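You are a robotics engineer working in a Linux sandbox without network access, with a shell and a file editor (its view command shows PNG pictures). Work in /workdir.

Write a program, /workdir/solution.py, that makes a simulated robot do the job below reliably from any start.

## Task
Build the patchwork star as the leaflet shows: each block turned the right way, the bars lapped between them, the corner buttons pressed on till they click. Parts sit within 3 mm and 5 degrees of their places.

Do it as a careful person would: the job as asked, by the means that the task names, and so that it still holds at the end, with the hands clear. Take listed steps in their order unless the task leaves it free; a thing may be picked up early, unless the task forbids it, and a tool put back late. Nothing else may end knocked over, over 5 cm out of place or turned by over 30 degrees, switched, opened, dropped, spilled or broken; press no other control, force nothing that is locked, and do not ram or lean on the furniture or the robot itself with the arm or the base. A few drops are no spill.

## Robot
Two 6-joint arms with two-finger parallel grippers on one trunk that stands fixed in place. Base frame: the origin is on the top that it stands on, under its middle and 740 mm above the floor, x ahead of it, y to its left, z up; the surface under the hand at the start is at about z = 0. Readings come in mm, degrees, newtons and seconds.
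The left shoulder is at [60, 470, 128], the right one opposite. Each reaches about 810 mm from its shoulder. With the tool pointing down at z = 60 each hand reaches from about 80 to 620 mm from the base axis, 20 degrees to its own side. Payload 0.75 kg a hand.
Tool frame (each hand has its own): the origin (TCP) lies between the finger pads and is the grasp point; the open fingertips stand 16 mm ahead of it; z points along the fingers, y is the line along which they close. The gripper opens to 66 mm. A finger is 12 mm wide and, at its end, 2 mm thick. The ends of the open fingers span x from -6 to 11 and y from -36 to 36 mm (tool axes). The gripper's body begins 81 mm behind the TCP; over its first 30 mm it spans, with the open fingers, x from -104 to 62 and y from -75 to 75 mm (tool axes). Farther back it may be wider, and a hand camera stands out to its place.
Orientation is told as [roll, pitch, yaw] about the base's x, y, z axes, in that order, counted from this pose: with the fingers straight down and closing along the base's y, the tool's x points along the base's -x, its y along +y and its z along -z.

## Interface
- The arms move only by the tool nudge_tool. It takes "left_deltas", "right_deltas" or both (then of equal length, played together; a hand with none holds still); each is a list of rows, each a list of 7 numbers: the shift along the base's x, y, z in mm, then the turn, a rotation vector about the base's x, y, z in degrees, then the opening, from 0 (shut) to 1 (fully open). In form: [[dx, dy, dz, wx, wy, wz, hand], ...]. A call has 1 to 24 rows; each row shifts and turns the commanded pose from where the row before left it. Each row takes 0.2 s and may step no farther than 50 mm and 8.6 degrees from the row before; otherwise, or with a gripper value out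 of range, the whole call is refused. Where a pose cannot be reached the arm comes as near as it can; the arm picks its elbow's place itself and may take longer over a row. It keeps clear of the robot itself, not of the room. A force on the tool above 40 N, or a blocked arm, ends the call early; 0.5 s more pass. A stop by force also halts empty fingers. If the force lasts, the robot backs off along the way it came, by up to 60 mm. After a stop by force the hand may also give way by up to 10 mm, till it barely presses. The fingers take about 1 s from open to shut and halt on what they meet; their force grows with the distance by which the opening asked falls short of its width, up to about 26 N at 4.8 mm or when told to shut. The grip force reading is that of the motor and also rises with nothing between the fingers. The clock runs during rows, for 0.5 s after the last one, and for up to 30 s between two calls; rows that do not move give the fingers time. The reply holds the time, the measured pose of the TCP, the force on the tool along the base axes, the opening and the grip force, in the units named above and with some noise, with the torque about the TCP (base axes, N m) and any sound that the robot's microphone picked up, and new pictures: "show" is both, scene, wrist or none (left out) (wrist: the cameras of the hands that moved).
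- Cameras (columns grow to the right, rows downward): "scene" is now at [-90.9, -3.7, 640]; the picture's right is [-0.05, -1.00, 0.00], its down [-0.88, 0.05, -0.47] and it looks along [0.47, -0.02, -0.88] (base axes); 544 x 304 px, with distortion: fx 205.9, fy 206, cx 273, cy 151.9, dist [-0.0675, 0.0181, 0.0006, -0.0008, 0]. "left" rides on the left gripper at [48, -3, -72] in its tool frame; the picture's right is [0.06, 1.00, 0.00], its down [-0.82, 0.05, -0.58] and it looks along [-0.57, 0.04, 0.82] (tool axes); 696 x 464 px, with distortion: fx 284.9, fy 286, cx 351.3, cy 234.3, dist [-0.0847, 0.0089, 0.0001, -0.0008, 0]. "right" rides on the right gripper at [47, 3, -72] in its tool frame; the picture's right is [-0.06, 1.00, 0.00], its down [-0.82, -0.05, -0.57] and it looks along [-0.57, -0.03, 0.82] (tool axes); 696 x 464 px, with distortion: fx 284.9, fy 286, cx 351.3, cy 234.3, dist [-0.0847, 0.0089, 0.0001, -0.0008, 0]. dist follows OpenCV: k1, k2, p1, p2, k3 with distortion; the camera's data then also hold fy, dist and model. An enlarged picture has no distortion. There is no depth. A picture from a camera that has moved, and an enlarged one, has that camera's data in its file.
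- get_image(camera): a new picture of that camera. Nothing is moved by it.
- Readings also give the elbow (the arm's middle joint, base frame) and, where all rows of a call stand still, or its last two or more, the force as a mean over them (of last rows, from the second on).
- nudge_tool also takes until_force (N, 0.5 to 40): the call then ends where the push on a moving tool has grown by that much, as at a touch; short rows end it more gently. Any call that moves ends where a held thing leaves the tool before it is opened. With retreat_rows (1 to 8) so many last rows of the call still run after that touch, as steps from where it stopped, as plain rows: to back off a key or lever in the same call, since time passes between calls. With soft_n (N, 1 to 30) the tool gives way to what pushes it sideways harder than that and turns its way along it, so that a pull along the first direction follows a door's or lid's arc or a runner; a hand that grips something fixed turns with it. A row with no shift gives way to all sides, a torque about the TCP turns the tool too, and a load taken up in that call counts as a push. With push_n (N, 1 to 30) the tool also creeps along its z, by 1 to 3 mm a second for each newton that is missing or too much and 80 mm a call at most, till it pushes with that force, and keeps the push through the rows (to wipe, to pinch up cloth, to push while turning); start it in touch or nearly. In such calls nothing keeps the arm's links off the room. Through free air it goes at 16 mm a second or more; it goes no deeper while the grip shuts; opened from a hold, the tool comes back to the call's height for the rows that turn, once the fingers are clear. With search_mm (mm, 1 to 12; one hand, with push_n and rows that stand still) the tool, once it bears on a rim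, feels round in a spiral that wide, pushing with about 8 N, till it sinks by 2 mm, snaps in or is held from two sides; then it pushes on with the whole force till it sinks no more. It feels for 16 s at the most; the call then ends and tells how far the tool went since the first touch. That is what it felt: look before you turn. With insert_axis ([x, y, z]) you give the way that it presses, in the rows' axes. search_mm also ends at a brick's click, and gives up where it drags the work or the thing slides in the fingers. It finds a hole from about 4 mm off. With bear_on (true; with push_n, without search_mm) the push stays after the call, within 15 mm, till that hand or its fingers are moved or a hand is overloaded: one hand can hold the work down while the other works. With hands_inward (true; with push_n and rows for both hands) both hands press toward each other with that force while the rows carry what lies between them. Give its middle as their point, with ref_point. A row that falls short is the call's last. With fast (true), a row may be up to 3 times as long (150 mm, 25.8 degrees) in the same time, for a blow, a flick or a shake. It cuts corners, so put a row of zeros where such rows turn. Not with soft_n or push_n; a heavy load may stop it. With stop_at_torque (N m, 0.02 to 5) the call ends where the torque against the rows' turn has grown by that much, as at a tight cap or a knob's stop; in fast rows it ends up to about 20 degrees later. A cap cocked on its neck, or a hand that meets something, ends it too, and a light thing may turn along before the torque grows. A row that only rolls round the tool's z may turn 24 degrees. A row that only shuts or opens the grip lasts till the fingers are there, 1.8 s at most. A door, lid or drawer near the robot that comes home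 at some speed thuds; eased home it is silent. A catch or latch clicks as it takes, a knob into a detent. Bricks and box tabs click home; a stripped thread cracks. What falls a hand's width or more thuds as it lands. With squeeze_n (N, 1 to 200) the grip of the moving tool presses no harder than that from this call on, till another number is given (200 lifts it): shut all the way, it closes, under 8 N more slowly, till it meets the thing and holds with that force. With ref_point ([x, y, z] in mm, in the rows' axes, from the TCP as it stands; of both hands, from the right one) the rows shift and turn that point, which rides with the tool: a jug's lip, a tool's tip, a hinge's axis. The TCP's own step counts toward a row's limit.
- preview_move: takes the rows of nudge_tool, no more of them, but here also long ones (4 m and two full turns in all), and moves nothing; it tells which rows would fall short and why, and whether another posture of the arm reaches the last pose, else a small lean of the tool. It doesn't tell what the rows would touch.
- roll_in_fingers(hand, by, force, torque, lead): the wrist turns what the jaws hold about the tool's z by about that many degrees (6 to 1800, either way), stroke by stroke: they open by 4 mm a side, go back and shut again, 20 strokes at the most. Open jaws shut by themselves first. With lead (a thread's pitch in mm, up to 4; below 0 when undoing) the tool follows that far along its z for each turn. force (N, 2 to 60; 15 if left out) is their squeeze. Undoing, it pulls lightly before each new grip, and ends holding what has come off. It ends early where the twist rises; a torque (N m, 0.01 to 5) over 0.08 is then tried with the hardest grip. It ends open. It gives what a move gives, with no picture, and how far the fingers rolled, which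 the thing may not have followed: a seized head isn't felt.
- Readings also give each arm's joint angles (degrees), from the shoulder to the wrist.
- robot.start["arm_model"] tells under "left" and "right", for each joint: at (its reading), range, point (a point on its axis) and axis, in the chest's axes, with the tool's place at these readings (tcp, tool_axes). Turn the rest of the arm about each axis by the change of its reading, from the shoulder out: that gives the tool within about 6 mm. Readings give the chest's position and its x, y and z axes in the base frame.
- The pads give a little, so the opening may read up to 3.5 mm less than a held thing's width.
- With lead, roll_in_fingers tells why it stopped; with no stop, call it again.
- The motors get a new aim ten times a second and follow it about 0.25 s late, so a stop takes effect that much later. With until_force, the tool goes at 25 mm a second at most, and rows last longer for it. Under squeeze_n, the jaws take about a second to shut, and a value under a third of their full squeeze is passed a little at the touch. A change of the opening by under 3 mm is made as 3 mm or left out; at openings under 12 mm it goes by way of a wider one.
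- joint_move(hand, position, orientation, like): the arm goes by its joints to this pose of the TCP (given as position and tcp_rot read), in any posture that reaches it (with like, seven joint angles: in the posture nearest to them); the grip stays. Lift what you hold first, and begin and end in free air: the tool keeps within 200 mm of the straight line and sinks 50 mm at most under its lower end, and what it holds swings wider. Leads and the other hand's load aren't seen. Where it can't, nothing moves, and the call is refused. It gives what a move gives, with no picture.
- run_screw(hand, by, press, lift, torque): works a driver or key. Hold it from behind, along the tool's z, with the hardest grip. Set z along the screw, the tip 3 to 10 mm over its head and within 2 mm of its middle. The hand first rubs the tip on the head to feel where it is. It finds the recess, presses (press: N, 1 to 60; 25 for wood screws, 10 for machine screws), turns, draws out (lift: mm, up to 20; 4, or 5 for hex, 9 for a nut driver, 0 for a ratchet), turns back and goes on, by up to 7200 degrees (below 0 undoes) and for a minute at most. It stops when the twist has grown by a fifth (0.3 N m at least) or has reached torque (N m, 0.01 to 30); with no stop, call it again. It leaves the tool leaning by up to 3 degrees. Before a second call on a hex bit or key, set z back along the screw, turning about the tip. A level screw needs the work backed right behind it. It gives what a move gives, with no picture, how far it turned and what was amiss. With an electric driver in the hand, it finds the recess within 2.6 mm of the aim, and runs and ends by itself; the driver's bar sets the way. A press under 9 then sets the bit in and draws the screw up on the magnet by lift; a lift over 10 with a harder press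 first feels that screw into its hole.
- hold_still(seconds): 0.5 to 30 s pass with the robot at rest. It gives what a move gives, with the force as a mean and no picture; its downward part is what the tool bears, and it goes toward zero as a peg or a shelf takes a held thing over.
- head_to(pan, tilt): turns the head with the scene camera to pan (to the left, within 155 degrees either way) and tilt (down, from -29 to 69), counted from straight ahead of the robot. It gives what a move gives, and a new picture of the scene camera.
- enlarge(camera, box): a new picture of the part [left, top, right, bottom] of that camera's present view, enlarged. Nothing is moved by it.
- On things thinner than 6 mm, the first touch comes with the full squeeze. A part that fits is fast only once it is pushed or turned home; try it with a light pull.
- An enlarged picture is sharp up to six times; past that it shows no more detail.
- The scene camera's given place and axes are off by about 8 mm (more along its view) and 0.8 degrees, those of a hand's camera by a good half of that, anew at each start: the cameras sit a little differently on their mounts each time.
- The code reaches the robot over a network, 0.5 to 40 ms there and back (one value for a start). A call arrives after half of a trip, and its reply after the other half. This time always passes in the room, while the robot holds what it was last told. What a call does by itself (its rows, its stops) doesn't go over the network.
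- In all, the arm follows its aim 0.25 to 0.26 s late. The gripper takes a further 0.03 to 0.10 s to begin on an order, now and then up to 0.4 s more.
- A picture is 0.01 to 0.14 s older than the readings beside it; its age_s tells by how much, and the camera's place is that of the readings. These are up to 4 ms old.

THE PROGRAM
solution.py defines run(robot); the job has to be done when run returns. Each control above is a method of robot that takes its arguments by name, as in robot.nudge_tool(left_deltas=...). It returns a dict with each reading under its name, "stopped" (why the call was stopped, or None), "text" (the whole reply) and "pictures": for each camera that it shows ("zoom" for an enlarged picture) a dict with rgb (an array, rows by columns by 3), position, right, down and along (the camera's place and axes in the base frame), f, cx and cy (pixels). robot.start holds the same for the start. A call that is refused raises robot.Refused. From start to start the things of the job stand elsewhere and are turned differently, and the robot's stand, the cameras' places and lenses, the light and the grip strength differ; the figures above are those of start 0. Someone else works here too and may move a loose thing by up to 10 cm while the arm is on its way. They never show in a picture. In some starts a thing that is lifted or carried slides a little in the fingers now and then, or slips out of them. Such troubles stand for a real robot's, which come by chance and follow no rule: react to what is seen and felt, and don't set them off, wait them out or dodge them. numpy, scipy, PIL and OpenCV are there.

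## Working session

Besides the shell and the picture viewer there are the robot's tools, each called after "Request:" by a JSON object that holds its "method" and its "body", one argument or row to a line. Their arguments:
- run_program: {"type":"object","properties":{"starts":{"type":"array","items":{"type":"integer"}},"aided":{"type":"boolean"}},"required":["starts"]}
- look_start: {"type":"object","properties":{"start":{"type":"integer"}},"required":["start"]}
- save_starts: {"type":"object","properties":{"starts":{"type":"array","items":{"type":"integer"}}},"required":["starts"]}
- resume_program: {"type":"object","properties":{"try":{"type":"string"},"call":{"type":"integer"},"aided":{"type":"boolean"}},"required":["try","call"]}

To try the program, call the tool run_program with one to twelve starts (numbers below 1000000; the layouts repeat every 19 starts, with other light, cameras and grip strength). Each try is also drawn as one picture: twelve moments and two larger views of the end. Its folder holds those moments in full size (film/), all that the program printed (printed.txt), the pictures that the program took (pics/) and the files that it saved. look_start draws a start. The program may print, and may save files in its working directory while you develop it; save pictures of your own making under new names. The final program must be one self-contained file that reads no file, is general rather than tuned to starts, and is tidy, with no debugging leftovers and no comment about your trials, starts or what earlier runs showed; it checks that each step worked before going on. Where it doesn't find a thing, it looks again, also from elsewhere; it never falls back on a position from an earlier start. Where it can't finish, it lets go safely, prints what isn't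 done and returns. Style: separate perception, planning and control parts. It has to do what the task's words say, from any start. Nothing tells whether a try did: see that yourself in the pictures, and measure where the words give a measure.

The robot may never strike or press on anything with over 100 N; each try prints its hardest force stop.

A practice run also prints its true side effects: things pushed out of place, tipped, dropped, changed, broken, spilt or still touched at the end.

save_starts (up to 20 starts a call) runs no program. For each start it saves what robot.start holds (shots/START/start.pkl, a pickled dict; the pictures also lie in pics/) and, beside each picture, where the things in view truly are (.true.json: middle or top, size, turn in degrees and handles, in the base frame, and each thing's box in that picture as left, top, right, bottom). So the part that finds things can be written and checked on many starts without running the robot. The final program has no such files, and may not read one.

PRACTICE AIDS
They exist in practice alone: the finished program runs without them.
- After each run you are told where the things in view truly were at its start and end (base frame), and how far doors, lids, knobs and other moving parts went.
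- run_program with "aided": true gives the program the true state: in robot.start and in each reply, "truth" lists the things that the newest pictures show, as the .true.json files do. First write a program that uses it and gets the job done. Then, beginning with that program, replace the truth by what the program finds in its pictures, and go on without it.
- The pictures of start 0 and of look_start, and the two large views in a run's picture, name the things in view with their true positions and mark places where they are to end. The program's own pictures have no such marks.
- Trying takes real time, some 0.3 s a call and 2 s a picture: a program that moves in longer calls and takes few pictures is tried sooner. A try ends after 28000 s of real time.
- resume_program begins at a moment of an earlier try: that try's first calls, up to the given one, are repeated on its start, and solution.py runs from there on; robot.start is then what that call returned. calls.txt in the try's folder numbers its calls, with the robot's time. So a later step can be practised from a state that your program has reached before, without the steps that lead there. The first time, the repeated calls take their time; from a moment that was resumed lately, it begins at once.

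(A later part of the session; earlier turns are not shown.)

```bash
cd /workdir && cat src/00_head.py src/10_geom.py src/20_models.py
```

```text
"""Builds the patchwork star: nine blocks, three light bars, four dark bars and four buttons.

Parts of this file: geometry, models of the parts, perception, planning, control, and the job itself.
Lengths are in mm and angles in degrees; poses are 4 x 4 matrices.
"""
import itertools
from dataclasses import dataclass, field

import cv2
import numpy as np
from scipy.optimize import least_squares, linear_sum_assignment
from scipy.spatial.transform import Rotation

# ======================================================================================
# Geometry
# ======================================================================================

HANDS = ("left", "right")
UP = np.array([0.0, 0.0, 1.0])
FINGERS_DOWN = np.diag([-1.0, 1.0, -1.0])


def rotation(vector):
    return cv2.Rodrigues(np.radians(np.asarray(vector, float)))[0]


def rotation_vector(matrix):
    return Rotation.from_matrix(matrix).as_rotvec(degrees=True)


def pose(position=(0, 0, 0), matrix=None):
    result = np.eye(4)
    result[:3, 3] = position
    if matrix is not None:
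        result[:3, :3] = matrix
    return result


def level_pose(x, y, z=0.0, yaw=0.0):
    return pose((x, y, z), rotation((0, 0, yaw)))


def tool_pose(position, yaw, lean):
    """Fingers down and turned by yaw; a positive lean brings the hand's camera over the fingertips."""
    return pose(position, rotation((0, 0, yaw)) @ rotation((0, lean, 0)) @ FINGERS_DOWN)


def inverse(transform):
    back = transform[:3, :3].T
    return pose(-back @ transform[:3, 3], back)


def carry(transform, points):
    return np.asarray(points, float) @ transform[:3, :3].T + transform[:3, 3]


def twist_pose(twist):
    return pose(twist[:3], rotation(twist[3:]))


def pose_twist(transform):
    return np.r_[transform[:3, 3], rotation_vector(transform[:3, :3])]


def shifted(transform, shift):
    return pose(shift) @ transform


def wrap(angle, period=360.0):
    return (angle + period / 2) % period - period / 2


def yaw_of(transform):
    return float(np.degrees(np.arctan2(transform[1, 0], transform[0, 0])))


def tilt_of(transform):
    return float(np.degrees(np.arccos(np.clip(transform[2, 2], -1, 1))))


def nearest_rotation(matrix):
    left, _, right = np.linalg.svd(matrix)
    return left @ right


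def camera_pose(data):
    return pose(data["position"], nearest_rotation(np.c_[data["right"], data["down"], data["along"]]))


class Kinematics:
    """Closed-form model of one arm; q holds waist, shoulder, elbow and the three wrist joints."""

    JOINTS = [0, 1, 3, 4, 5, 6]

    def __init__(self, start, hand):
        model = start["arm_model"][hand]
        points = np.array(model["point"], float)
        self.sign = np.sign(model["axis"][0][2])
        self.shoulder = points[1] + np.round(start["chest position"])
        self.limits = np.array(model["range"], float)[self.JOINTS]
        upper = points[3] - points[1]
        self.upper = np.linalg.norm(upper)
        self.fore = np.linalg.norm(points[5] - points[3])
        self.hand = np.linalg.norm(np.array(model["tcp"]) - points[5])
        azimuth = np.radians(self.sign * model["at"][0])
        outward = upper[:2] @ [np.cos(azimuth), np.sin(azimuth)]
        self.bend = np.degrees(np.arctan2(outward, upper[2])) - model["at"][1]

    def chain(self, q):
        """Returns the elbow, the wrist's middle, the tool's pose and the six joint axes."""
        waist = rotation((0, 0, self.sign * q[0]))
        elbow = self.shoulder + self.upper * (waist @ rotation((0, q[1] + self.bend, 0)))[:, 2]
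        forearm = waist @ rotation((0, q[1] + q[2], 0)) @ rotation((0, 0, self.sign * q[3]))
        wrist = elbow + self.fore * forearm[:, 2]
        tool = forearm @ rotation((0, q[4], 0)) @ rotation((0, 0, self.sign * q[5]))
        axes = np.array([self.sign * UP, waist[:, 1], waist[:, 1],
                         self.sign * forearm[:, 2], forearm[:, 1], self.sign * tool[:, 2]])
        return elbow, wrist, pose(wrist + self.hand * tool[:, 2], tool), axes

    def forward(self, q):
        return self.chain(q)[2]

    def load(self, q):
        """Rough torque, in N m, that the arm's weight puts on each joint."""
        elbow, wrist, tool, axes = self.chain(q)
        on_wrist = 0.8 * (carry(tool, (-10, 0, -100)) - wrist)
        on_elbow = on_wrist + 1.45 * (wrist - elbow)
        on_shoulder = on_elbow + 2.2 * (elbow - self.shoulder)
        levers = np.array([on_shoulder, on_shoulder, on_elbow, on_wrist, on_wrist, on_wrist])
        return 9.81e-3 * (levers[:, 0] * axes[:, 1] - levers[:, 1] * axes[:, 0])

    def solve(self, tool):
        """Joint angles with the elbow up and the wrist bent downward, or None out of reach."""
        x, y, z = tool[:3, 3] - self.hand * tool[:3, 2] - self.shoulder
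        reach = np.sqrt(x * x + y * y + z * z)
        cosine = (reach ** 2 - self.upper ** 2 - self.fore ** 2) / (2 * self.upper * self.fore)
        if abs(cosine) >= 1:
            return None
        knee = np.arccos(cosine)
        upper = np.arctan2(np.hypot(x, y), z) - np.arctan2(self.fore * np.sin(knee), self.upper + self.fore * cosine)
        azimuth, upper, knee = np.degrees([np.arctan2(y, x), upper, knee])
        w = (rotation((0, 0, azimuth)) @ rotation((0, upper + knee, 0))).T @ tool[:3, :3]
        roll, pitch, spin = np.degrees([np.arctan2(w[1, 2], w[0, 2]), np.arccos(np.clip(w[2, 2], -1, 1)),
                                        np.arctan2(w[2, 1], -w[2, 0])])
        return np.array([self.sign * azimuth, upper - self.bend, knee + self.bend,
                         self.sign * roll, pitch, self.sign * spin])

    def jacobian(self, q, point):
        """Shift of a point that rides on the tool, and the tool's turn, for one degree of each joint."""
        elbow, wrist, _, axes = self.chain(q)
        levers = point - np.array([self.shoulder, self.shoulder, elbow, wrist, wrist, wrist])
        return np.c_[np.radians(np.cross(axes, levers)), axes].T

    def margin(self, q):
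        """Degrees left to the nearest joint limit, stretched elbow or straight wrist."""
        if q is None:
            return -np.inf
        return min((q - self.limits[:, 0]).min(), (self.limits[:, 1] - q).min(),
                   q[2] - self.bend - 12, q[4] - 10, 100 - abs(q[3]))

    def read(self, reply, hand):
        """Joint angles, finer than their own readings, from all readings of the arm together."""
        angles = np.array(reply[hand + "_joint angles"], float)[self.JOINTS]
        turn = Rotation.from_euler("xyz", reply[hand + "_tcp_rot"], degrees=True).as_matrix() @ FINGERS_DOWN

        def misfit(q):
            elbow, _, tool, _ = self.chain(q)
            return np.r_[tool[:3, 3] - reply[hand + "_position"], 0.7 * (elbow - reply[hand + "_elbow"]),
                         2 * rotation_vector(tool[:3, :3] @ turn.T), 2 * (q - angles)]

        here = misfit(angles)
        slopes = np.array([misfit(angles + step) - here for step in np.eye(6) * 0.01]).T / 0.01
        return angles - np.linalg.lstsq(slopes, here, rcond=None)[0]

    def route(self, q_from, q_to, fractions):
        """Joint angles on a way that swings the wrist round the shoulder and keeps a held thing level."""
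        ends = [self.chain(q) for q in (q_from, q_to)]
        polar = [np.array([np.hypot(*(wrist - self.shoulder)[:2]), np.radians(self.sign * q[0]), wrist[2]])
                 for (_, wrist, _, _), q in zip(ends, (q_from, q_to))]
        first, last = (tool[:3, :3] for _, _, tool, _ in ends)
        rough = self.sign * ((q_to[0] - q_from[0]) - (q_to[5] - q_from[5]))
        exact = np.degrees(np.arctan2(last[1, 1], last[0, 1]) - np.arctan2(first[1, 1], first[0, 1]))
        yaw = rough + wrap(exact - rough)
        rest = rotation_vector(first.T @ rotation((0, 0, -yaw)) @ last)
        way = []
        for t in fractions:
            radius, azimuth, height = polar[0] + t * (polar[1] - polar[0])
            turn = rotation((0, 0, yaw * t)) @ first @ rotation(rest * t)
            wrist = np.r_[self.shoulder[:2] + radius * np.array([np.cos(azimuth), np.sin(azimuth)]), height]
            way.append(self.solve(pose(wrist + self.hand * turn[:, 2], turn)))
        return way



class ArmModel:
    """Where one hand and its camera truly are for given joint readings.

    errors holds six joint offsets, six joint flexes per N m of load, and the twist of the camera's mount.
    """

    SPREAD = np.array([3] * 6 + [0.01, 0.1, 0.3, 0.7, 0.5, 0.3] + [4, 4, 7, 0.4, 0.4, 0.4])

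    def __init__(self, start, hand):
        self.kinematics = Kinematics(start, hand)
        rated_tool = self.kinematics.forward(self.kinematics.read(start, hand))
        self.rated_mount = inverse(rated_tool) @ camera_pose(start["pictures"][hand])
        self.errors = np.zeros(len(self.SPREAD))

    @property
    def mount(self):
        return self.rated_mount @ twist_pose(self.errors[12:])

    def true_angles(self, q):
        return q + self.errors[:6] + self.errors[6:12] * self.kinematics.load(q + self.errors[:6])

    def readings(self, angles):
        """The joint readings at which the joints truly stand at these angles."""
        q = angles - self.errors[:6]
        for _ in range(2):
            q = q + angles - self.true_angles(q)
        return q

    def tool(self, q):
        return self.kinematics.forward(self.true_angles(q))

# ======================================================================================
# Models of the parts and of the finished star
# ======================================================================================

PITCH = 71.0
PLATE = 12.0
STUD = 8.0
BLOCK_HALF, BLOCK_HEIGHT = 27.0, 18.0
BAR_HALF_LENGTH, BAR_HALF_WIDTH, BAR_HEIGHT, LAP = 114.5, 8.0, 28.0, 14.0
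BUTTON_RADIUS, BUTTON_HEIGHT, CHAMFER = 12.0, 14.0, 1.5
PIN_RADIUS, HOLE_RADIUS = 2.9, 3.6
SHORT_PIN_TOP, TALL_PIN_TOP = PLATE + 11.5, PLATE + 36.5
RIM = 1.5 * PITCH


class Shape:
    """A union of boxes and upright cylinders, with sample points along its edges and markings.

    A box is (low corner, high corner), a cylinder (x, y, radius, bottom, top), a ring (x, y, radius, z)
    and a line (one end, other end). Outer edges are rounded with the given radius.
    """

    def __init__(self, boxes=(), cylinders=(), rings=(), lines=(), rounding=0.0, step=3.0):
        self.boxes = np.array(boxes, float).reshape(-1, 2, 3)
        self.cylinders = np.array(cylinders, float).reshape(-1, 5)
        self.rounding = rounding
        corners = np.vstack([self.boxes.reshape(-1, 3)] + [[(x - r, y - r, bottom), (x + r, y + r, top)]
                                                           for x, y, r, bottom, top in self.cylinders])
        self.low, self.high = corners.min(0), corners.max(0)
        edges = [edge for box in self.boxes for edge in self._box_edges(box, step)]
        for x, y, radius, bottom, top in self.cylinders:
            edges += self._circle(x, y, radius, top, UP, step) + self._circle(x, y, radius, bottom, -UP, step)
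        for x, y, radius, z in rings:
            edges += self._circle(x, y, radius, z, 0 * UP, step)
        for first, last in np.array(lines, float).reshape(-1, 2, 3):
            length = np.linalg.norm(last - first)
            edges += [(point, (last - first) / length, 0 * UP, 0 * UP)
                      for point in np.linspace(first, last, int(length / step))]
        self.points, self.tangents, self.faces_a, self.faces_b = np.array(edges).transpose(1, 0, 2)

    def _box_edges(self, box, step):
        for axis in range(3):
            along, a, b = np.roll(np.eye(3), -axis, axis=0)
            count = max(1, int(np.ptp(box[:, axis]) / step))
            places = box[0, axis] + (np.arange(count) + 0.5) / count * np.ptp(box[:, axis])
            for i, j in itertools.product((0, 1), repeat=2):
                points = places[:, None] * along + a * box[i] + b * box[j]
                filled = sum(self._in_boxes(points + 0.05 * (u * a + v * b)).astype(int)
                             for u in (-1, 1) for v in (-1, 1))
                for point in points[filled == 1]:
                    yield point, along, (2 * i - 1) * a, (2 * j - 1) * b

    @staticmethod
    def _circle(x, y, radius, z, face, step):
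        angles = np.linspace(0, 2 * np.pi, max(12, int(2 * np.pi * radius / step)), endpoint=False)
        spokes = np.c_[np.cos(angles), np.sin(angles), 0 * angles]
        return [(radius * spoke + (x, y, z), np.cross(UP, spoke), abs(face[2]) * spoke, face) for spoke in spokes]

    def _in_boxes(self, points):
        return ((points[:, None] > self.boxes[:, 0]) & (points[:, None] < self.boxes[:, 1])).all(2).any(1)

    def outline(self, eye):
        """Points of the edges that face the eye, where they appear from there, and their tangents."""
        a = ((eye - self.points) * self.faces_a).sum(1, keepdims=True)
        b = ((eye - self.points) * self.faces_b).sum(1, keepdims=True)
        bulge = np.where(a * b < 0, abs(b) * self.faces_a + abs(a) * self.faces_b, self.faces_a + self.faces_b)
        bulge /= np.linalg.norm(bulge, axis=1, keepdims=True) + 1e-9
        points = [self.points + self.rounding * (bulge - self.faces_a - self.faces_b)]
        sharp, tangents = [self.points], [self.tangents]
        for x, y, radius, bottom, top in self.cylinders:
            toward = eye[:2] - (x, y)
            opening = np.arccos(min(1.0, radius / (np.linalg.norm(toward) + 1e-9)))
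            heights = np.linspace(bottom, top, 8)[1:-1, None] * UP
            for angle in np.arctan2(toward[1], toward[0]) + np.array([-opening, opening]):
                flank = heights + (x + radius * np.cos(angle), y + radius * np.sin(angle), 0)
                points, sharp, tangents = points + [flank], sharp + [flank], tangents + [np.tile(UP, (6, 1))]
        facing = ~self.hides(eye, np.vstack(sharp))
        return np.vstack(points)[facing], np.vstack(tangents)[facing]

    def hides(self, eye, points, shrink=0.1):
        """Tells for each point whether the shape stands between it and the eye."""
        rays = points - eye
        rays = np.where(abs(rays) < 1e-9, 1e-9, rays)
        hidden = np.zeros(len(points), bool)
        for low, high in self.boxes:
            a, b = (low + shrink - eye) / rays, (high - shrink - eye) / rays
            enter, leave = np.minimum(a, b).max(1), np.maximum(a, b).min(1)
            hidden |= (enter < leave) & (enter < 1) & (leave > 0)
        for x, y, radius, bottom, top in self.cylinders:
            origin = eye[:2] - (x, y)
            square, linear = (rays[:, :2] ** 2).sum(1), rays[:, :2] @ origin
            root = np.sqrt(np.maximum(linear ** 2 - square * (origin @ origin - (radius - shrink) ** 2), 0))
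            a, b = (bottom + shrink - eye[2]) / rays[:, 2], (top - shrink - eye[2]) / rays[:, 2]
            enter = np.maximum((-linear - root) / square, np.minimum(a, b))
            leave = np.minimum((-linear + root) / square, np.maximum(a, b))
            hidden |= (enter < leave) & (enter < 1) & (leave > 0)
        return hidden

    def distance(self, points):
        """Distance of each point from the shape; below zero inside."""
        excess = [np.maximum(low - points, points - high) for low, high in self.boxes]
        excess += [np.c_[np.linalg.norm(points[:, :2] - (x, y), axis=1) - radius,
                         np.maximum(bottom - points[:, 2], points[:, 2] - top)]
                   for x, y, radius, bottom, top in self.cylinders]
        return np.min([np.linalg.norm(np.maximum(e, 0), axis=1) + np.minimum(e.max(1), 0) for e in excess], axis=0)


def slab(x, y, half_x, half_y, bottom, top):
    return (x - half_x, y - half_y, bottom), (x + half_x, y + half_y, top)


def bar_boxes(y, bottom, notches_up):
    beam, teeth = (bottom, bottom + LAP) if notches_up else (bottom + LAP, bottom)
    return ([slab(0, y, BAR_HALF_LENGTH, BAR_HALF_WIDTH, beam, beam + LAP)]
            + [slab(i * PITCH, y, BLOCK_HALF, BAR_HALF_WIDTH, teeth, teeth + LAP) for i in (-1, 0, 1)])


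def board_shape():
    """The board's fixed bar runs along its x axis, on its +y side."""
    studs = [slab(i * PITCH, j * PITCH, 10, 10, PLATE, PLATE + STUD) for i in (-1, 0, 1) for j in (-1, 0, 1)]
    pins = [(i * RIM, j * PITCH / 2, PIN_RADIUS, PLATE - 1, SHORT_PIN_TOP) for i in (-1, 1) for j in (-1, 1)]
    pins += [(i * RIM, j * RIM, PIN_RADIUS, PLATE - 1 + LAP * (j > 0), TALL_PIN_TOP) for i in (-1, 1) for j in (-1, 1)]
    return Shape([slab(0, 0, 122, 122, 3, PLATE)] + studs + bar_boxes(RIM, PLATE, True), pins, rounding=0.7)


def block_shape(split):
    """The coloured half of a split block points to its corner at +x, +y."""
    end = BLOCK_HALF - 3
    return Shape([slab(0, 0, BLOCK_HALF, BLOCK_HALF, 0, BLOCK_HEIGHT)], rounding=2.2, step=2.0,
                 lines=[((-end, end, BLOCK_HEIGHT), (end, -end, BLOCK_HEIGHT))] * split)


def bar_shape(notches_up):
    holes = [(i * RIM, 0, HOLE_RADIUS, LAP if notches_up else BAR_HEIGHT) for i in (-1, 1)]
    return Shape(bar_boxes(0, 0, notches_up), rings=holes, rounding=0.8)


def button_shape():
    return Shape(cylinders=[(0, 0, BUTTON_RADIUS, 0.5, BUTTON_HEIGHT - CHAMFER)],
                 rings=[(0, 0, BUTTON_RADIUS - CHAMFER, BUTTON_HEIGHT)], step=1.5)


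# Colours as (log red/green, log blue/green, log brightness) against the grey table, with their tolerances.
COLOURS = {
    "grey": ((0.0, 0.0, -0.15), (0.035, 0.04, 0.22)),
    "black": ((0.0, 0.0, -1.15), (0.05, 0.06, 0.3)),
    "white": ((0.0, -0.02, 0.36), (0.035, 0.04, 0.1)),
    "cream": ((0.04, -0.1, 0.36), (0.035, 0.05, 0.16)),
    "board": ((0.11, -0.23, 0.22), (0.035, 0.045, 0.3)),
    "light": ((0.18, -0.31, 0.0), (0.035, 0.045, 0.3)),
    "dark": ((0.3, -0.25, -0.7), (0.07, 0.07, 0.28)),
    "red": ((0.8, -0.06, -0.5), (0.22, 0.06, 0.35)),
    "teal": ((-0.65, 0.0, -0.4), (0.22, 0.06, 0.35)),
    "yellow": ((0.21, -0.9, -0.15), (0.05, 0.2, 0.35)),
}
PALE = ("white", "cream")


def colour_bits(*names):
    return sum(1 << list(COLOURS).index(name) for name in set(names))


def lattice(xs, ys, zs):
    return np.stack(np.meshgrid(xs, ys, zs, indexing="ij"), axis=-1).reshape(-1, 3).astype(float)


class Kind:
    """A sort of part: its shape, the turn after which it looks the same, and the colours it shows.

    probes are points inside it, paint the colours that show there, and halo points on the table around it.
    """

    def __init__(self, name, family, shape, half_size, height, symmetry, colours):
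        self.name, self.family, self.shape, self.symmetry = name, family, shape, symmetry
        self.half_size, self.height = np.array(half_size, float), height
        self.colours = colour_bits(*colours)
        xs, ys = (np.linspace(3 - half, half - 3, int(np.clip(half / 2.7, 2, 14 if family == "bar" else 8)))
                  for half in half_size)
        probes = lattice(xs, ys, (4, LAP - 1, LAP + 1, height - 1) if family == "bar" else (4, height - 2))
        self.probes = probes[shape.distance(probes) < 0]
        self.paint = np.full(len(self.probes), self.colours)
        if symmetry == 360:
            top, across = self.probes[:, 2] > height / 2, self.probes[:, :2].sum(1)
            self.paint[top & (across > 3)] = colour_bits(colours[0])
            self.paint[top & (across < -3)] = colour_bits(*PALE)
        if family == "bar":
            self.paint[self.probes[:, 2] < height - 2] |= colour_bits("dark")
        if family == "board":
            self.paint[(abs(self.probes[:, :2]) < RIM).all(1)] = ~colour_bits("grey", "black")
        around = lattice(*(np.linspace(-half - 10, half + 10, int(np.clip(half / 5, 4, 12))) for half in half_size), [0])
        self.halo = around[(abs(around[:, :2]) > self.half_size + 9).any(1)]


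BLOCK_SIZE, BAR_SIZE = (BLOCK_HALF, BLOCK_HALF), (BAR_HALF_LENGTH, BAR_HALF_WIDTH)
TEAL = Kind("teal block", "block", block_shape(True), BLOCK_SIZE, BLOCK_HEIGHT, 360, ("teal", *PALE))
RED = Kind("red block", "block", block_shape(True), BLOCK_SIZE, BLOCK_HEIGHT, 360, ("red", *PALE))
YELLOW = Kind("yellow block", "block", block_shape(False), BLOCK_SIZE, BLOCK_HEIGHT, 90, ("yellow",))
LIGHT = Kind("light bar", "bar", bar_shape(True), BAR_SIZE, BAR_HEIGHT, 180, ("light",))
DARK = Kind("dark bar", "bar", bar_shape(False), BAR_SIZE, BAR_HEIGHT, 180, ("dark",))
BUTTON = Kind("button", "button", button_shape(), (BUTTON_RADIUS, BUTTON_RADIUS), BUTTON_HEIGHT, 1, PALE)
BOARD = Kind("board", "board", board_shape(), (122, 122), PLATE, 90, ("board", "light", "dark"))


@dataclass(eq=False)
class Slot:
    """A place of the finished star: the leaflet's step that fills it, and its pose on the board.

    entry is how far over its seat the part first meets the stud, pins or blocks that guide it.
    """

    step: int
    kind: Kind
    local: np.ndarray
    entry: float
    filled: bool = False


def star_slots():
    """The star of the leaflet: teal corners pointing outward, and a red pinwheel round a yellow middle."""
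    pin = TALL_PIN_TOP - PLATE
    slots = [Slot(2, YELLOW, level_pose(0, 0, PLATE), STUD), Slot(3, LIGHT, level_pose(0, -RIM, PLATE), pin)]
    for quarter in (level_pose(0, 0, 0, yaw) for yaw in (0, 90, 180, 270)):
        slots += [Slot(2, TEAL, quarter @ level_pose(PITCH, PITCH, PLATE), STUD),
                  Slot(2, RED, quarter @ level_pose(0, PITCH, PLATE, -90), STUD),
                  Slot(5, BUTTON, quarter @ level_pose(RIM, RIM, PLATE + BAR_HEIGHT), pin - BAR_HEIGHT)]
    for side in (-1, 1):
        slots += [Slot(3, LIGHT, level_pose(0, side * PITCH / 2, PLATE), BLOCK_HEIGHT),
                  Slot(4, DARK, level_pose(side * PITCH / 2, 0, PLATE, 90), BLOCK_HEIGHT),
                  Slot(4, DARK, level_pose(side * RIM, 0, PLATE, 90), pin - LAP)]
    return sorted(slots, key=lambda slot: slot.step)


@dataclass(eq=False)
class Part:
    kind: Kind
    place: np.ndarray


@dataclass
class World:
    """What is known of the table: the board, its slots, the loose parts and what stands in the way."""

    board: np.ndarray = None
    slots: list = field(default_factory=star_slots)
    parts: list = field(default_factory=list)
    fixtures: list = field(default_factory=list)

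    def assembly(self):
        """The board and the parts that sit on it, each as (shape, pose on the board)."""
        return [(BOARD.shape, np.eye(4))] + [(slot.kind.shape, slot.local) for slot in self.slots if slot.filled]

    def bodies(self, without=None):
        """Everything on the table as (shape, pose)."""
        built = [] if self.board is None else [(shape, self.board @ local) for shape, local in self.assembly()]
        return (built + self.fixtures
                + [(part.kind.shape, part.place) for part in self.parts if part is not without])

    def open_slots(self):
        return [slot for slot in self.slots if not slot.filled]

    def next_slots(self):
        """The open slots of the leaflet's first unfinished step."""
        return [slot for slot in self.open_slots() if slot.step == self.open_slots()[0].step]
```

```bash
cd /workdir && cat src/30_vision.py src/35_find.py src/37_track.py src/40_calibrate.py
```

```text
# ======================================================================================
# Perception: pictures and the fit of a shape's edges to them
# ======================================================================================

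GAMMA = 2.2


def sample(image, pixels):
    """Red, green and blue at a two-dimensional array of pixel places."""
    return cv2.remap(image, pixels.astype(np.float32), None, cv2.INTER_LINEAR, borderMode=cv2.BORDER_REPLICATE)


def finger_corners(gap, side):
    """Corners of one finger's blade and of its root, in the tool's frame."""
    blade = ([(x, y, 16) for x in (-4, 8) for y in (0, 2)] + [(x, 0, -52) for x in (-12, 14)]
             + [(x, y, -46) for x in (-28, 30) for y in (9, 22)])
    root = [(x, y, z) for x, z in ((-28, -46), (29, -44), (29, -56), (18, -72), (-20, -72)) for y in (6, 24)]
    return [(np.array(corners) + (0, gap / 2, 0)) * (1, side, 1) for corners in (blade, root)]


class Picture:
    """A camera picture with its lens, its place in the room, and the bodies that block its view."""

    def __init__(self, data, place, blockers=()):
        self.rgb = data["rgb"]
        self.size = np.array(self.rgb.shape[1::-1])
        self.focal = np.array([data["f"], data.get("fy", data["f"])])
        self.middle = np.array([data["cx"], data["cy"]]) - 0.5
        self.distortion = np.array(data.get("dist", np.zeros(5)), float)
        self.smooth = cv2.GaussianBlur(self.rgb.astype(np.float32), (0, 0), 0.6) + 12
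        self.light = cv2.GaussianBlur((np.maximum(self.rgb, 0).astype(np.float32) / 255) ** GAMMA, (0, 0), 0.6) + 0.012
        self.place = place
        self.shadows = [cv2.convexHull(self._slopes(corners).astype(np.float32))[:, 0] for corners in blockers]

    def _slopes(self, points):
        local = carry(inverse(self.place), points)
        return local[:, :2] / np.maximum(local[:, 2:], 1e-3)

    def project(self, points):
        x, y = self._slopes(points).T
        k1, k2, p1, p2, k3 = self.distortion
        square = np.minimum(x * x + y * y, 3.5)
        gain = 1 + square * (k1 + square * (k2 + square * k3))
        bent = np.c_[x * gain + 2 * p1 * x * y + p2 * (square + 2 * x * x),
                     y * gain + 2 * p2 * x * y + p1 * (square + 2 * y * y)]
        return bent * self.focal + self.middle

    def sees(self, points, margin=4):
        pixels, slopes = self.project(points), self._slopes(points)
        seen = (pixels > margin).all(1) & (pixels < self.size - 1 - margin).all(1)
        for hull in self.shadows:
            sides = np.roll(hull, -1, axis=0) - hull
            outward = np.c_[sides[:, 1], -sides[:, 0]] / np.linalg.norm(sides, axis=1, keepdims=True)
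            seen &= (slopes @ outward.T - (hull * outward).sum(1)).max(1) > margin / self.focal[0]
        return seen

    def edges_across(self, pixels, normals, reach):
        """Places and strengths of the steps in brightness or colour along each normal."""
        steps = np.arange(-reach - 1, reach + 1.01, 0.5)
        lines = pixels[:, None] + steps[:, None] * normals[:, None]
        sideways = normals[:, None, ::-1] * (1, -1)
        profile = sum(sample(self.light, lines + k * sideways) for k in (-1.5, 0, 1.5)) / 3
        change, colour = profile[:, 2:] - profile[:, :-2], profile[:, 1:-1]
        level = np.linalg.norm(colour, axis=2)
        light = (change * colour).sum(2) / level
        strength = np.sqrt(np.maximum(12 * (change ** 2).sum(2) - 11 * light ** 2, 0))
        before, here, after = strength[:, :-2], strength[:, 1:-1], strength[:, 2:]
        contrast = here / level[:, 1:-1] / GAMMA
        peak = (here > before) & (here >= after) & (contrast > 0.025)
        places = steps[2:-2] + 0.25 * (before - after) / np.minimum(before - 2 * here + after, -1e-9)
        return np.where(peak, places, 0), np.where(peak, np.minimum(contrast / 0.12, 1), 0)


@dataclass
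class Fit:
    place: np.ndarray
    points: np.ndarray
    quality: float = 0.0


def visible_edges(picture, pieces, place, others):
    """Edge points and tangents, in the room, of pieces (shape, pose) that ride on place."""
    eye = picture.place[:3, 3]
    bodies = [(shape, place @ local) for shape, local in pieces]
    points, tangents, owners = [], [], []
    for index, (shape, where) in enumerate(bodies):
        own_points, own_tangents = shape.outline(carry(inverse(where), eye))
        points.append(carry(where, own_points))
        tangents.append(own_tangents @ where[:3, :3].T)
        owners.append(np.full(len(own_points), index))
    points, tangents, owners = np.vstack(points), np.vstack(tangents), np.concatenate(owners)
    seen = picture.sees(points)
    for index, (shape, where) in enumerate(bodies + list(others)):
        back, open_ = inverse(where), seen & (owners != index)
        seen[open_] = ~shape.hides(carry(back, eye), carry(back, points[open_]), shrink=-0.3)
    return points[seen], tangents[seen]


def fit_edges(picture, pieces, guess, spread, others=(), reach=12):
    """Moves pieces from a guessed pose till their edges lie on the picture's.

    spread is how far the guess may be off: three shifts along and three turns about its own axes.
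    reach is how far, in pixels, edges are sought; others are (shape, pose) that may hide some.
    """
    twist, stiffness = np.zeros(6), np.diag(1 / np.array(spread, float) ** 2)
    for window, blurs in ((reach, np.geomspace(reach / 2, 1.5, 6)), (5, (2, 1.4, 1)), (3, (1, 0.7, 0.7))):
        place = guess @ twist_pose(twist)
        points, tangents = visible_edges(picture, pieces, place, others)
        if len(points) < 10:
            return Fit(guess, points)
        pixels, local = picture.project(points), carry(inverse(place), points)
        along = picture.project(points + 0.1 * tangents) - pixels
        normals = along[:, ::-1] * (-1, 1) / (np.linalg.norm(along, axis=1, keepdims=True) + 1e-12)
        found, strength = picture.edges_across(pixels, normals, window)
        slopes = np.array([((picture.project(carry(guess @ twist_pose(twist + step), local)) - pixels)
                            * normals).sum(1) for step in np.eye(6) * 0.01]).T / 0.01
        change = np.zeros(6)
        for blur in np.repeat(blurs, 3):
            votes = strength * np.exp(-0.5 * ((found - (slopes @ change)[:, None]) / blur) ** 2)
            total = votes.sum(1)
            targets, trust = (votes * found).sum(1) / (total + 1e-12), total / (total + 0.2)
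            weighted = slopes.T * trust / (2 * blur) ** 2
            change = np.linalg.solve(weighted @ slopes + stiffness, weighted @ targets - stiffness @ twist)
        twist = twist + change
    return Fit(guess @ twist_pose(twist), local, float(np.mean(trust > 0.4)))


def refine(picture, pieces, guess, spread, others=(), reaches=(16, 5)):
    for reach in reaches:
        fit = fit_edges(picture, pieces, guess, spread, others, reach)
        guess = fit.place
    return fit


def stitched(tiles, focal):
    """Joins enlarged pictures of one camera into one picture's data with the given focal length."""
    corners = np.array([(np.array([(0, 0), tile["rgb"].shape[1::-1]]) - (tile["cx"], tile["cy"])) * focal / tile["f"]
                        for tile in tiles])
    low, high = corners[:, 0].min(0), corners[:, 1].max(0)
    size = tuple(int(side) for side in high - low)
    total, weights = np.zeros(size[::-1] + (3,), np.float32), np.full(size[::-1] + (1,), 1e-6, np.float32)
    for tile, (corner, _) in zip(tiles, corners):
        scale = focal / tile["f"]
        warp = np.c_[scale * np.eye(2), corner - low + (scale - 1) / 2]
        weight = cv2.warpAffine(np.ones(tile["rgb"].shape[:2], np.float32), warp, size)[..., None]
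        total += weight * cv2.warpAffine(tile["rgb"], warp, size, flags=cv2.INTER_CUBIC, borderMode=cv2.BORDER_REPLICATE)
        weights += weight
    return {"rgb": total / weights, "f": focal, "cx": -low[0], "cy": -low[1]}

# ======================================================================================
# Perception: finding things by their colours
# ======================================================================================

CELL = 2.0
LAYER = 4.5
TABLE_X, TABLE_Y = np.arange(-80, 760, CELL), np.arange(-780, 780, CELL)
UNSEEN = colour_bits("black")
LEAFLET_LEAN, LEAFLET_HEIGHT = 17.0, 320.0


def table_colour(pictures):
    """The colour of the table in one camera: the commonest nearly grey one where the table should be."""
    spots = lattice(np.arange(80, 500, 8), np.arange(-520, 520, 8), [0])
    colours = np.vstack([sample(picture.smooth, picture.project(spots)[None])[0][picture.sees(spots)]
                         for picture in pictures])
    logs = np.log(colours)
    tints = logs[:, [0, 2]] - logs[:, [1]]
    centre, lit = np.zeros(2), logs.mean(1) > np.percentile(logs.mean(1), 90) - 0.8
    for radius in (0.16, 0.1, 0.06, 0.06):
        grey = lit & (np.linalg.norm(tints - centre, axis=1) < radius)
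        centre = np.median(tints[grey], axis=0)
    return np.median(colours[grey], axis=0)


def colour_map(picture, white):
    """For each pixel, the bit of the colour that it most likely shows."""
    logs = np.log(cv2.GaussianBlur(np.maximum(picture.smooth, 1), (0, 0), 0.7) / white).astype(np.float32)
    features = np.dstack([logs[..., 0] - logs[..., 1], logs[..., 2] - logs[..., 1], logs.mean(2)])
    costs = [(((features - np.float32(middle)) / np.float32(tolerance)) ** 2).sum(2) + 2 * np.log(tolerance).sum()
             for middle, tolerance in COLOURS.values()]
    return (1 << np.argmin(costs, axis=0)).astype(np.int16)


class ColourView:
    """The colours that a picture shows at points of the room."""

    def __init__(self, picture, white):
        self.picture = picture
        self.map = colour_map(picture, white)
        self.layers = {}

    def at(self, points):
        seen = self.picture.sees(points)
        columns, rows = np.round(self.picture.project(points[seen])).astype(int).T
        bits = np.full(len(points), UNSEEN, np.int16)
        bits[seen] = self.map[rows, columns]
        return bits

    def layer(self, height):
        """The colours on a level grid over the table."""
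        level = int(round(height / LAYER))
        if level not in self.layers:
            self.layers[level] = self.at(lattice(TABLE_X, TABLE_Y, [level * LAYER])).reshape(len(TABLE_X), -1)
        return self.layers[level]

    def likeness(self, kind, place):
        """The share of a part at this place that shows its colours."""
        bits = self.at(carry(place, kind.probes))
        return np.sum(bits & kind.paint > 0) / max(np.sum(bits != UNSEEN), 0.25 * len(bits))

    def shares(self, seeds, points, wanted):
        """For each grid cell in seeds, the share of points around it that show a wanted colour."""
        hits, seen = np.zeros(len(seeds)), np.zeros(len(seeds))
        for (x, y, z), bits in zip(points, wanted):
            found = self.layer(z).take(seeds + int(round(x / CELL)) * len(TABLE_Y) + int(round(y / CELL)), mode="clip")
            hits += found & bits > 0
            seen += found != UNSEEN
        return hits / np.maximum(seen, 0.7 * len(points))

    def candidates(self, kind, limit, allowed):
        """Level poses on the table at which the colours suit the kind, best first."""
        stride = {"board": 4, "button": 1}.get(kind.family, 2)
        wanted = ~colour_bits("grey", "black") if kind is BOARD else kind.colours
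        rows, columns = stride * np.array(np.nonzero(self.layer(kind.height)[::stride, ::stride] & wanted))
        places = np.c_[TABLE_X[rows], TABLE_Y[columns], 0 * rows]
        keep = allowed(places)
        seeds, places = (rows * len(TABLE_Y) + columns)[keep], places[keep]
        best, best_yaw = np.zeros(len(seeds)), np.zeros(len(seeds))
        for yaw in np.arange(0, kind.symmetry, 10 if kind.family == "block" else 3):
            turn = level_pose(0, 0, 0, yaw)
            body = self.shares(seeds, carry(turn, kind.probes), kind.paint)
            halo = self.shares(seeds, carry(turn, kind.halo), itertools.repeat(colour_bits("grey")))
            score = (body > 0.55) * (body + 0.3 * halo)
            best_yaw[score > best] = yaw
            best = np.maximum(best, score)
        poses = []
        while len(poses) < limit and len(best) and best.max() > 0:
            index = np.argmax(best)
            poses.append(level_pose(*places[index], best_yaw[index]))
            best[(abs(carry(inverse(poses[-1]), places)[:, :2]) < np.minimum(kind.half_size + 3, 40)).all(1)] = 0
        return poses


def on_table(places):
    return (places[:, 0] > 50) & (places[:, 0] < 620) & (abs(places[:, 1]) < 730)


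def levelled(place):
    return level_pose(place[0, 3], place[1, 3], 0, yaw_of(place))


def board_guesses(view, last_pose):
    if last_pose is not None:
        yield last_pose
    for guess in view.candidates(BOARD, 3, lambda places: on_table(places) & (abs(places[:, 1]) < 400)):
        yield from (guess @ level_pose(0, 0, 0, yaw) for yaw in (0, 90, 180, 270))


def find_board(view, world):
    """The best fit of the board, with the parts that it carries, anywhere on the table."""
    best = Fit(np.eye(4), np.empty((0, 3)))
    for guess in board_guesses(view, world.board):
        fit = refine(view.picture, world.assembly(), guess, (8, 8, 8, 0.8, 0.8, 3), reaches=(12, 5))
        best = max(best, fit, key=lambda each: each.quality)
        if best.quality > 0.93:
            break
    return best


def find_leaflets(view):
    """The standing leaflets as (shape, pose): slabs that lean back from the near edges of large pale patches."""
    pale = (view.layer(0) & colour_bits(*PALE) > 0).astype(np.uint8)
    count, labels, stats, _ = cv2.connectedComponentsWithStats(pale)
    leaflets = []
    for label in range(1, count):
        if stats[label, cv2.CC_STAT_AREA] * CELL ** 2 < 5000 or stats[label, cv2.CC_STAT_WIDTH] * CELL < 120:
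            continue
        patch = labels == label
        rows, columns = np.nonzero(patch & ~np.roll(patch, 1, axis=0) & (np.cumsum(patch, axis=0) == 1))
        edge = np.c_[TABLE_X[rows], TABLE_Y[columns], 0 * rows]
        lines = [level_pose(*point, yaw) for point in edge[::4] for yaw in np.arange(-30, 30.1, 1)]
        foot = max(lines, key=lambda line: np.sum(abs(carry(inverse(line), edge)[:, 0]) < 2.5))
        local = carry(inverse(foot), edge)
        across = local[abs(local[:, 0]) < 35, 1]
        place = foot @ twist_pose((0, 0, 0, 0, LEAFLET_LEAN, 0))
        printed = view.at(carry(place, lattice([0], np.arange(across.min(), across.max(), 3), np.arange(0, 200, 3))))
        if np.ptp(across) > 100 and all(np.mean(printed == colour_bits(name)) > 0.002 for name in ("teal", "red")):
            leaflets.append((Shape([((0, across.min() - 5, -30), (80, across.max() + 5, LEAFLET_HEIGHT))], step=100), place))
    return leaflets


def fit_part(view, kind, guess, others=(), reach=6, spread=(4, 4, 2, 0.3, 0.3, 5)):
    """Fits a part that lies on the table; returns its pose and a score from its edges and colours."""
    best = Fit(guess, np.empty((0, 3)))
    for across in (0, -5, 5) if kind.family == "bar" else (0,):
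        for along in (0, -7, 7, -14, 14) if kind.family == "bar" else (0,):
            fit = fit_edges(view.picture, [(kind.shape, np.eye(4))], guess @ level_pose(along, across), spread, others, reach)
            best = max(best, fit, key=lambda each: each.quality)
        if not 0.5 < best.quality < 0.85:
            break
    return best.place, min(best.quality, view.likeness(kind, best.place) + 0.1)


def overlap(first, second):
    return second.kind.shape.distance(carry(inverse(second.place) @ first.place, first.kind.probes)).min() < -1


def find_parts(view, kinds, bodies, allowed=on_table):
    """The parts that lie on the table, clear of the bodies; kinds lists one entry for each part sought."""
    eye = view.picture.place[:3, 3]

    def in_the_open(places):
        keep = allowed(places)
        for shape, where in bodies:
            back = inverse(where)
            keep[keep] = ~shape.hides(carry(back, eye), carry(back, places[keep] + 8 * UP))
        return keep

    found = []
    for kind in dict.fromkeys(kinds):
        for guess in view.candidates(kind, 2 * kinds.count(kind) + 3, in_the_open):
            place, score = fit_part(view, kind, guess, bodies)
            found.append((score, Part(kind, place)))
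    parts, wanted = [], list(kinds)
    for score, part in sorted(found, key=lambda pair: -pair[0] - (pair[1].kind is not BUTTON)):
        if score > 0.65 and part.kind in wanted and not any(overlap(part, other) for other in parts):
            wanted.remove(part.kind)
            parts.append(part)
    return parts

# ======================================================================================
# Perception: following the board and a held part in a hand's camera
# ======================================================================================


def track_board(picture, world, others):
    """The fit of the board near its last known pose."""
    best = Fit(world.board, np.empty((0, 3)))
    for x, y in sorted(itertools.product((0, -6, 6), repeat=2), key=np.linalg.norm):
        fit = refine(picture, world.assembly(), world.board @ level_pose(x, y), (3, 3, 2, 0.3, 0.3, 1), others)
        best = max(best, fit, key=lambda each: each.quality)
        if best.quality > 0.82:
            break
    return best


def track_held(picture, kind, guess):
    """The fit of a part in the fingers; it is taken to have tipped only where that explains the picture better."""
    pieces, spin = [(kind.shape, np.eye(4))], 0.01 if kind is BUTTON else 3
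    spread = (3, 3, 3, 0.2, 3 if kind.family == "bar" else 0.2, spin)
    firm = max((refine(picture, pieces, guess, spread, reaches=reaches) for reaches in ((5, 3), (14, 4))),
               key=lambda fit: fit.quality)
    if firm.quality > 0.9:
        return firm
    loose = refine(picture, pieces, guess, (4, 4, 4, 5, 5, spin), reaches=(28, 12, 4))
    return loose if loose.quality > firm.quality + 0.1 else firm


def track_seated(picture, kind, seat, others):
    """The fit of a part that stands on or over its seat."""
    spread = (0.5, 0.5, 3, 0.3 if kind.family == "bar" else 1, 2, 0.01 if kind is BUTTON else 0.5)
    fits = [refine(picture, [(kind.shape, np.eye(4))], shifted(seat, lift * UP), spread, others, (6, 3))
            for lift in (0, 4, 8, 12)]
    return max(fits, key=lambda fit: fit.quality)


def misplacement(kind, place, seat):
    """How far a part is from its seat: (x, y, height of its higher end, turn), along the seat's axes."""
    offset = inverse(seat) @ place
    end = abs(offset[2, 0]) * RIM if kind.family == "bar" else 0
    return np.r_[offset[:2, 3], offset[2, 3] + end, 0 if kind is BUTTON else yaw_of(offset)]

# ======================================================================================
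# Perception: learning the arms' errors from their views of the board
# ======================================================================================


def sight_board(picture, pieces, guess):
    """Fits the board in a hand camera's picture, also where the camera points some degrees off."""
    best = Fit(guess, np.empty((0, 3)))
    for turn in sorted(itertools.product((0, -4, 4, -8, 8), repeat=2), key=np.linalg.norm):
        place = picture.place @ twist_pose((0, 0, 0, *turn, 0)) @ inverse(picture.place) @ guess
        for reach in (20, 10):
            fit = fit_edges(picture, pieces, place, (20, 20, 20, 5, 5, 5), reach=reach)
            place = fit.place
        best = max(best, fit, key=lambda each: each.quality)
        if best.quality > 0.8:
            break
    return best


class Calibration:
    """Finds the errors of both arm models, and the board's true pose, that explain all views at once."""

    BOARD_SPREAD = np.array([20, 20, 0.5, 3])
    NOISE = 0.007

    def __init__(self, start, board):
        self.models = {hand: ArmModel(start, hand) for hand in HANDS}
        self.first_board, self.shift, self.views = board, np.zeros(4), []

    @property
    def board(self):
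        return self.first_board @ level_pose(*self.shift)

    def board_in_camera(self, hand, q):
        return inverse(self.models[hand].tool(q) @ self.models[hand].mount) @ self.board

    def add(self, hand, q, picture, pieces):
        fit = sight_board(picture, pieces, picture.place @ self.board_in_camera(hand, q))
        if fit.quality > 0.7:
            points = fit.points[::max(1, len(fit.points) // 25)]
            seen = carry(inverse(picture.place) @ fit.place, points)
            self.views.append((hand, q, points, seen[:, :2] / seen[:, 2:]))
            start = np.concatenate([model.errors for model in self.models.values()] + [self.shift])
            self._misfit(least_squares(self._misfit, start, max_nfev=6).x)

    def _misfit(self, values):
        for model, errors in zip(self.models.values(), np.split(values[:-4], len(HANDS))):
            model.errors = errors
        self.shift = values[-4:]
        priors = [model.errors / model.SPREAD for model in self.models.values()] + [self.shift / self.BOARD_SPREAD]
        return np.concatenate(priors + [self._view_misfit(*view) for view in self.views])

    def _view_misfit(self, hand, q, points, slopes):
        seen = carry(self.board_in_camera(hand, q), points)
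        return (seen[:, :2] / seen[:, 2:] - slopes).ravel() / self.NOISE

    def sound(self):
        """Whether each arm has had enough views, and all of them agree."""
        return (all(sum(view[0] == hand for view in self.views) >= 5 for hand in HANDS)
                and all(np.sqrt(np.mean(self._view_misfit(*view) ** 2)) < 1 for view in self.views))
```

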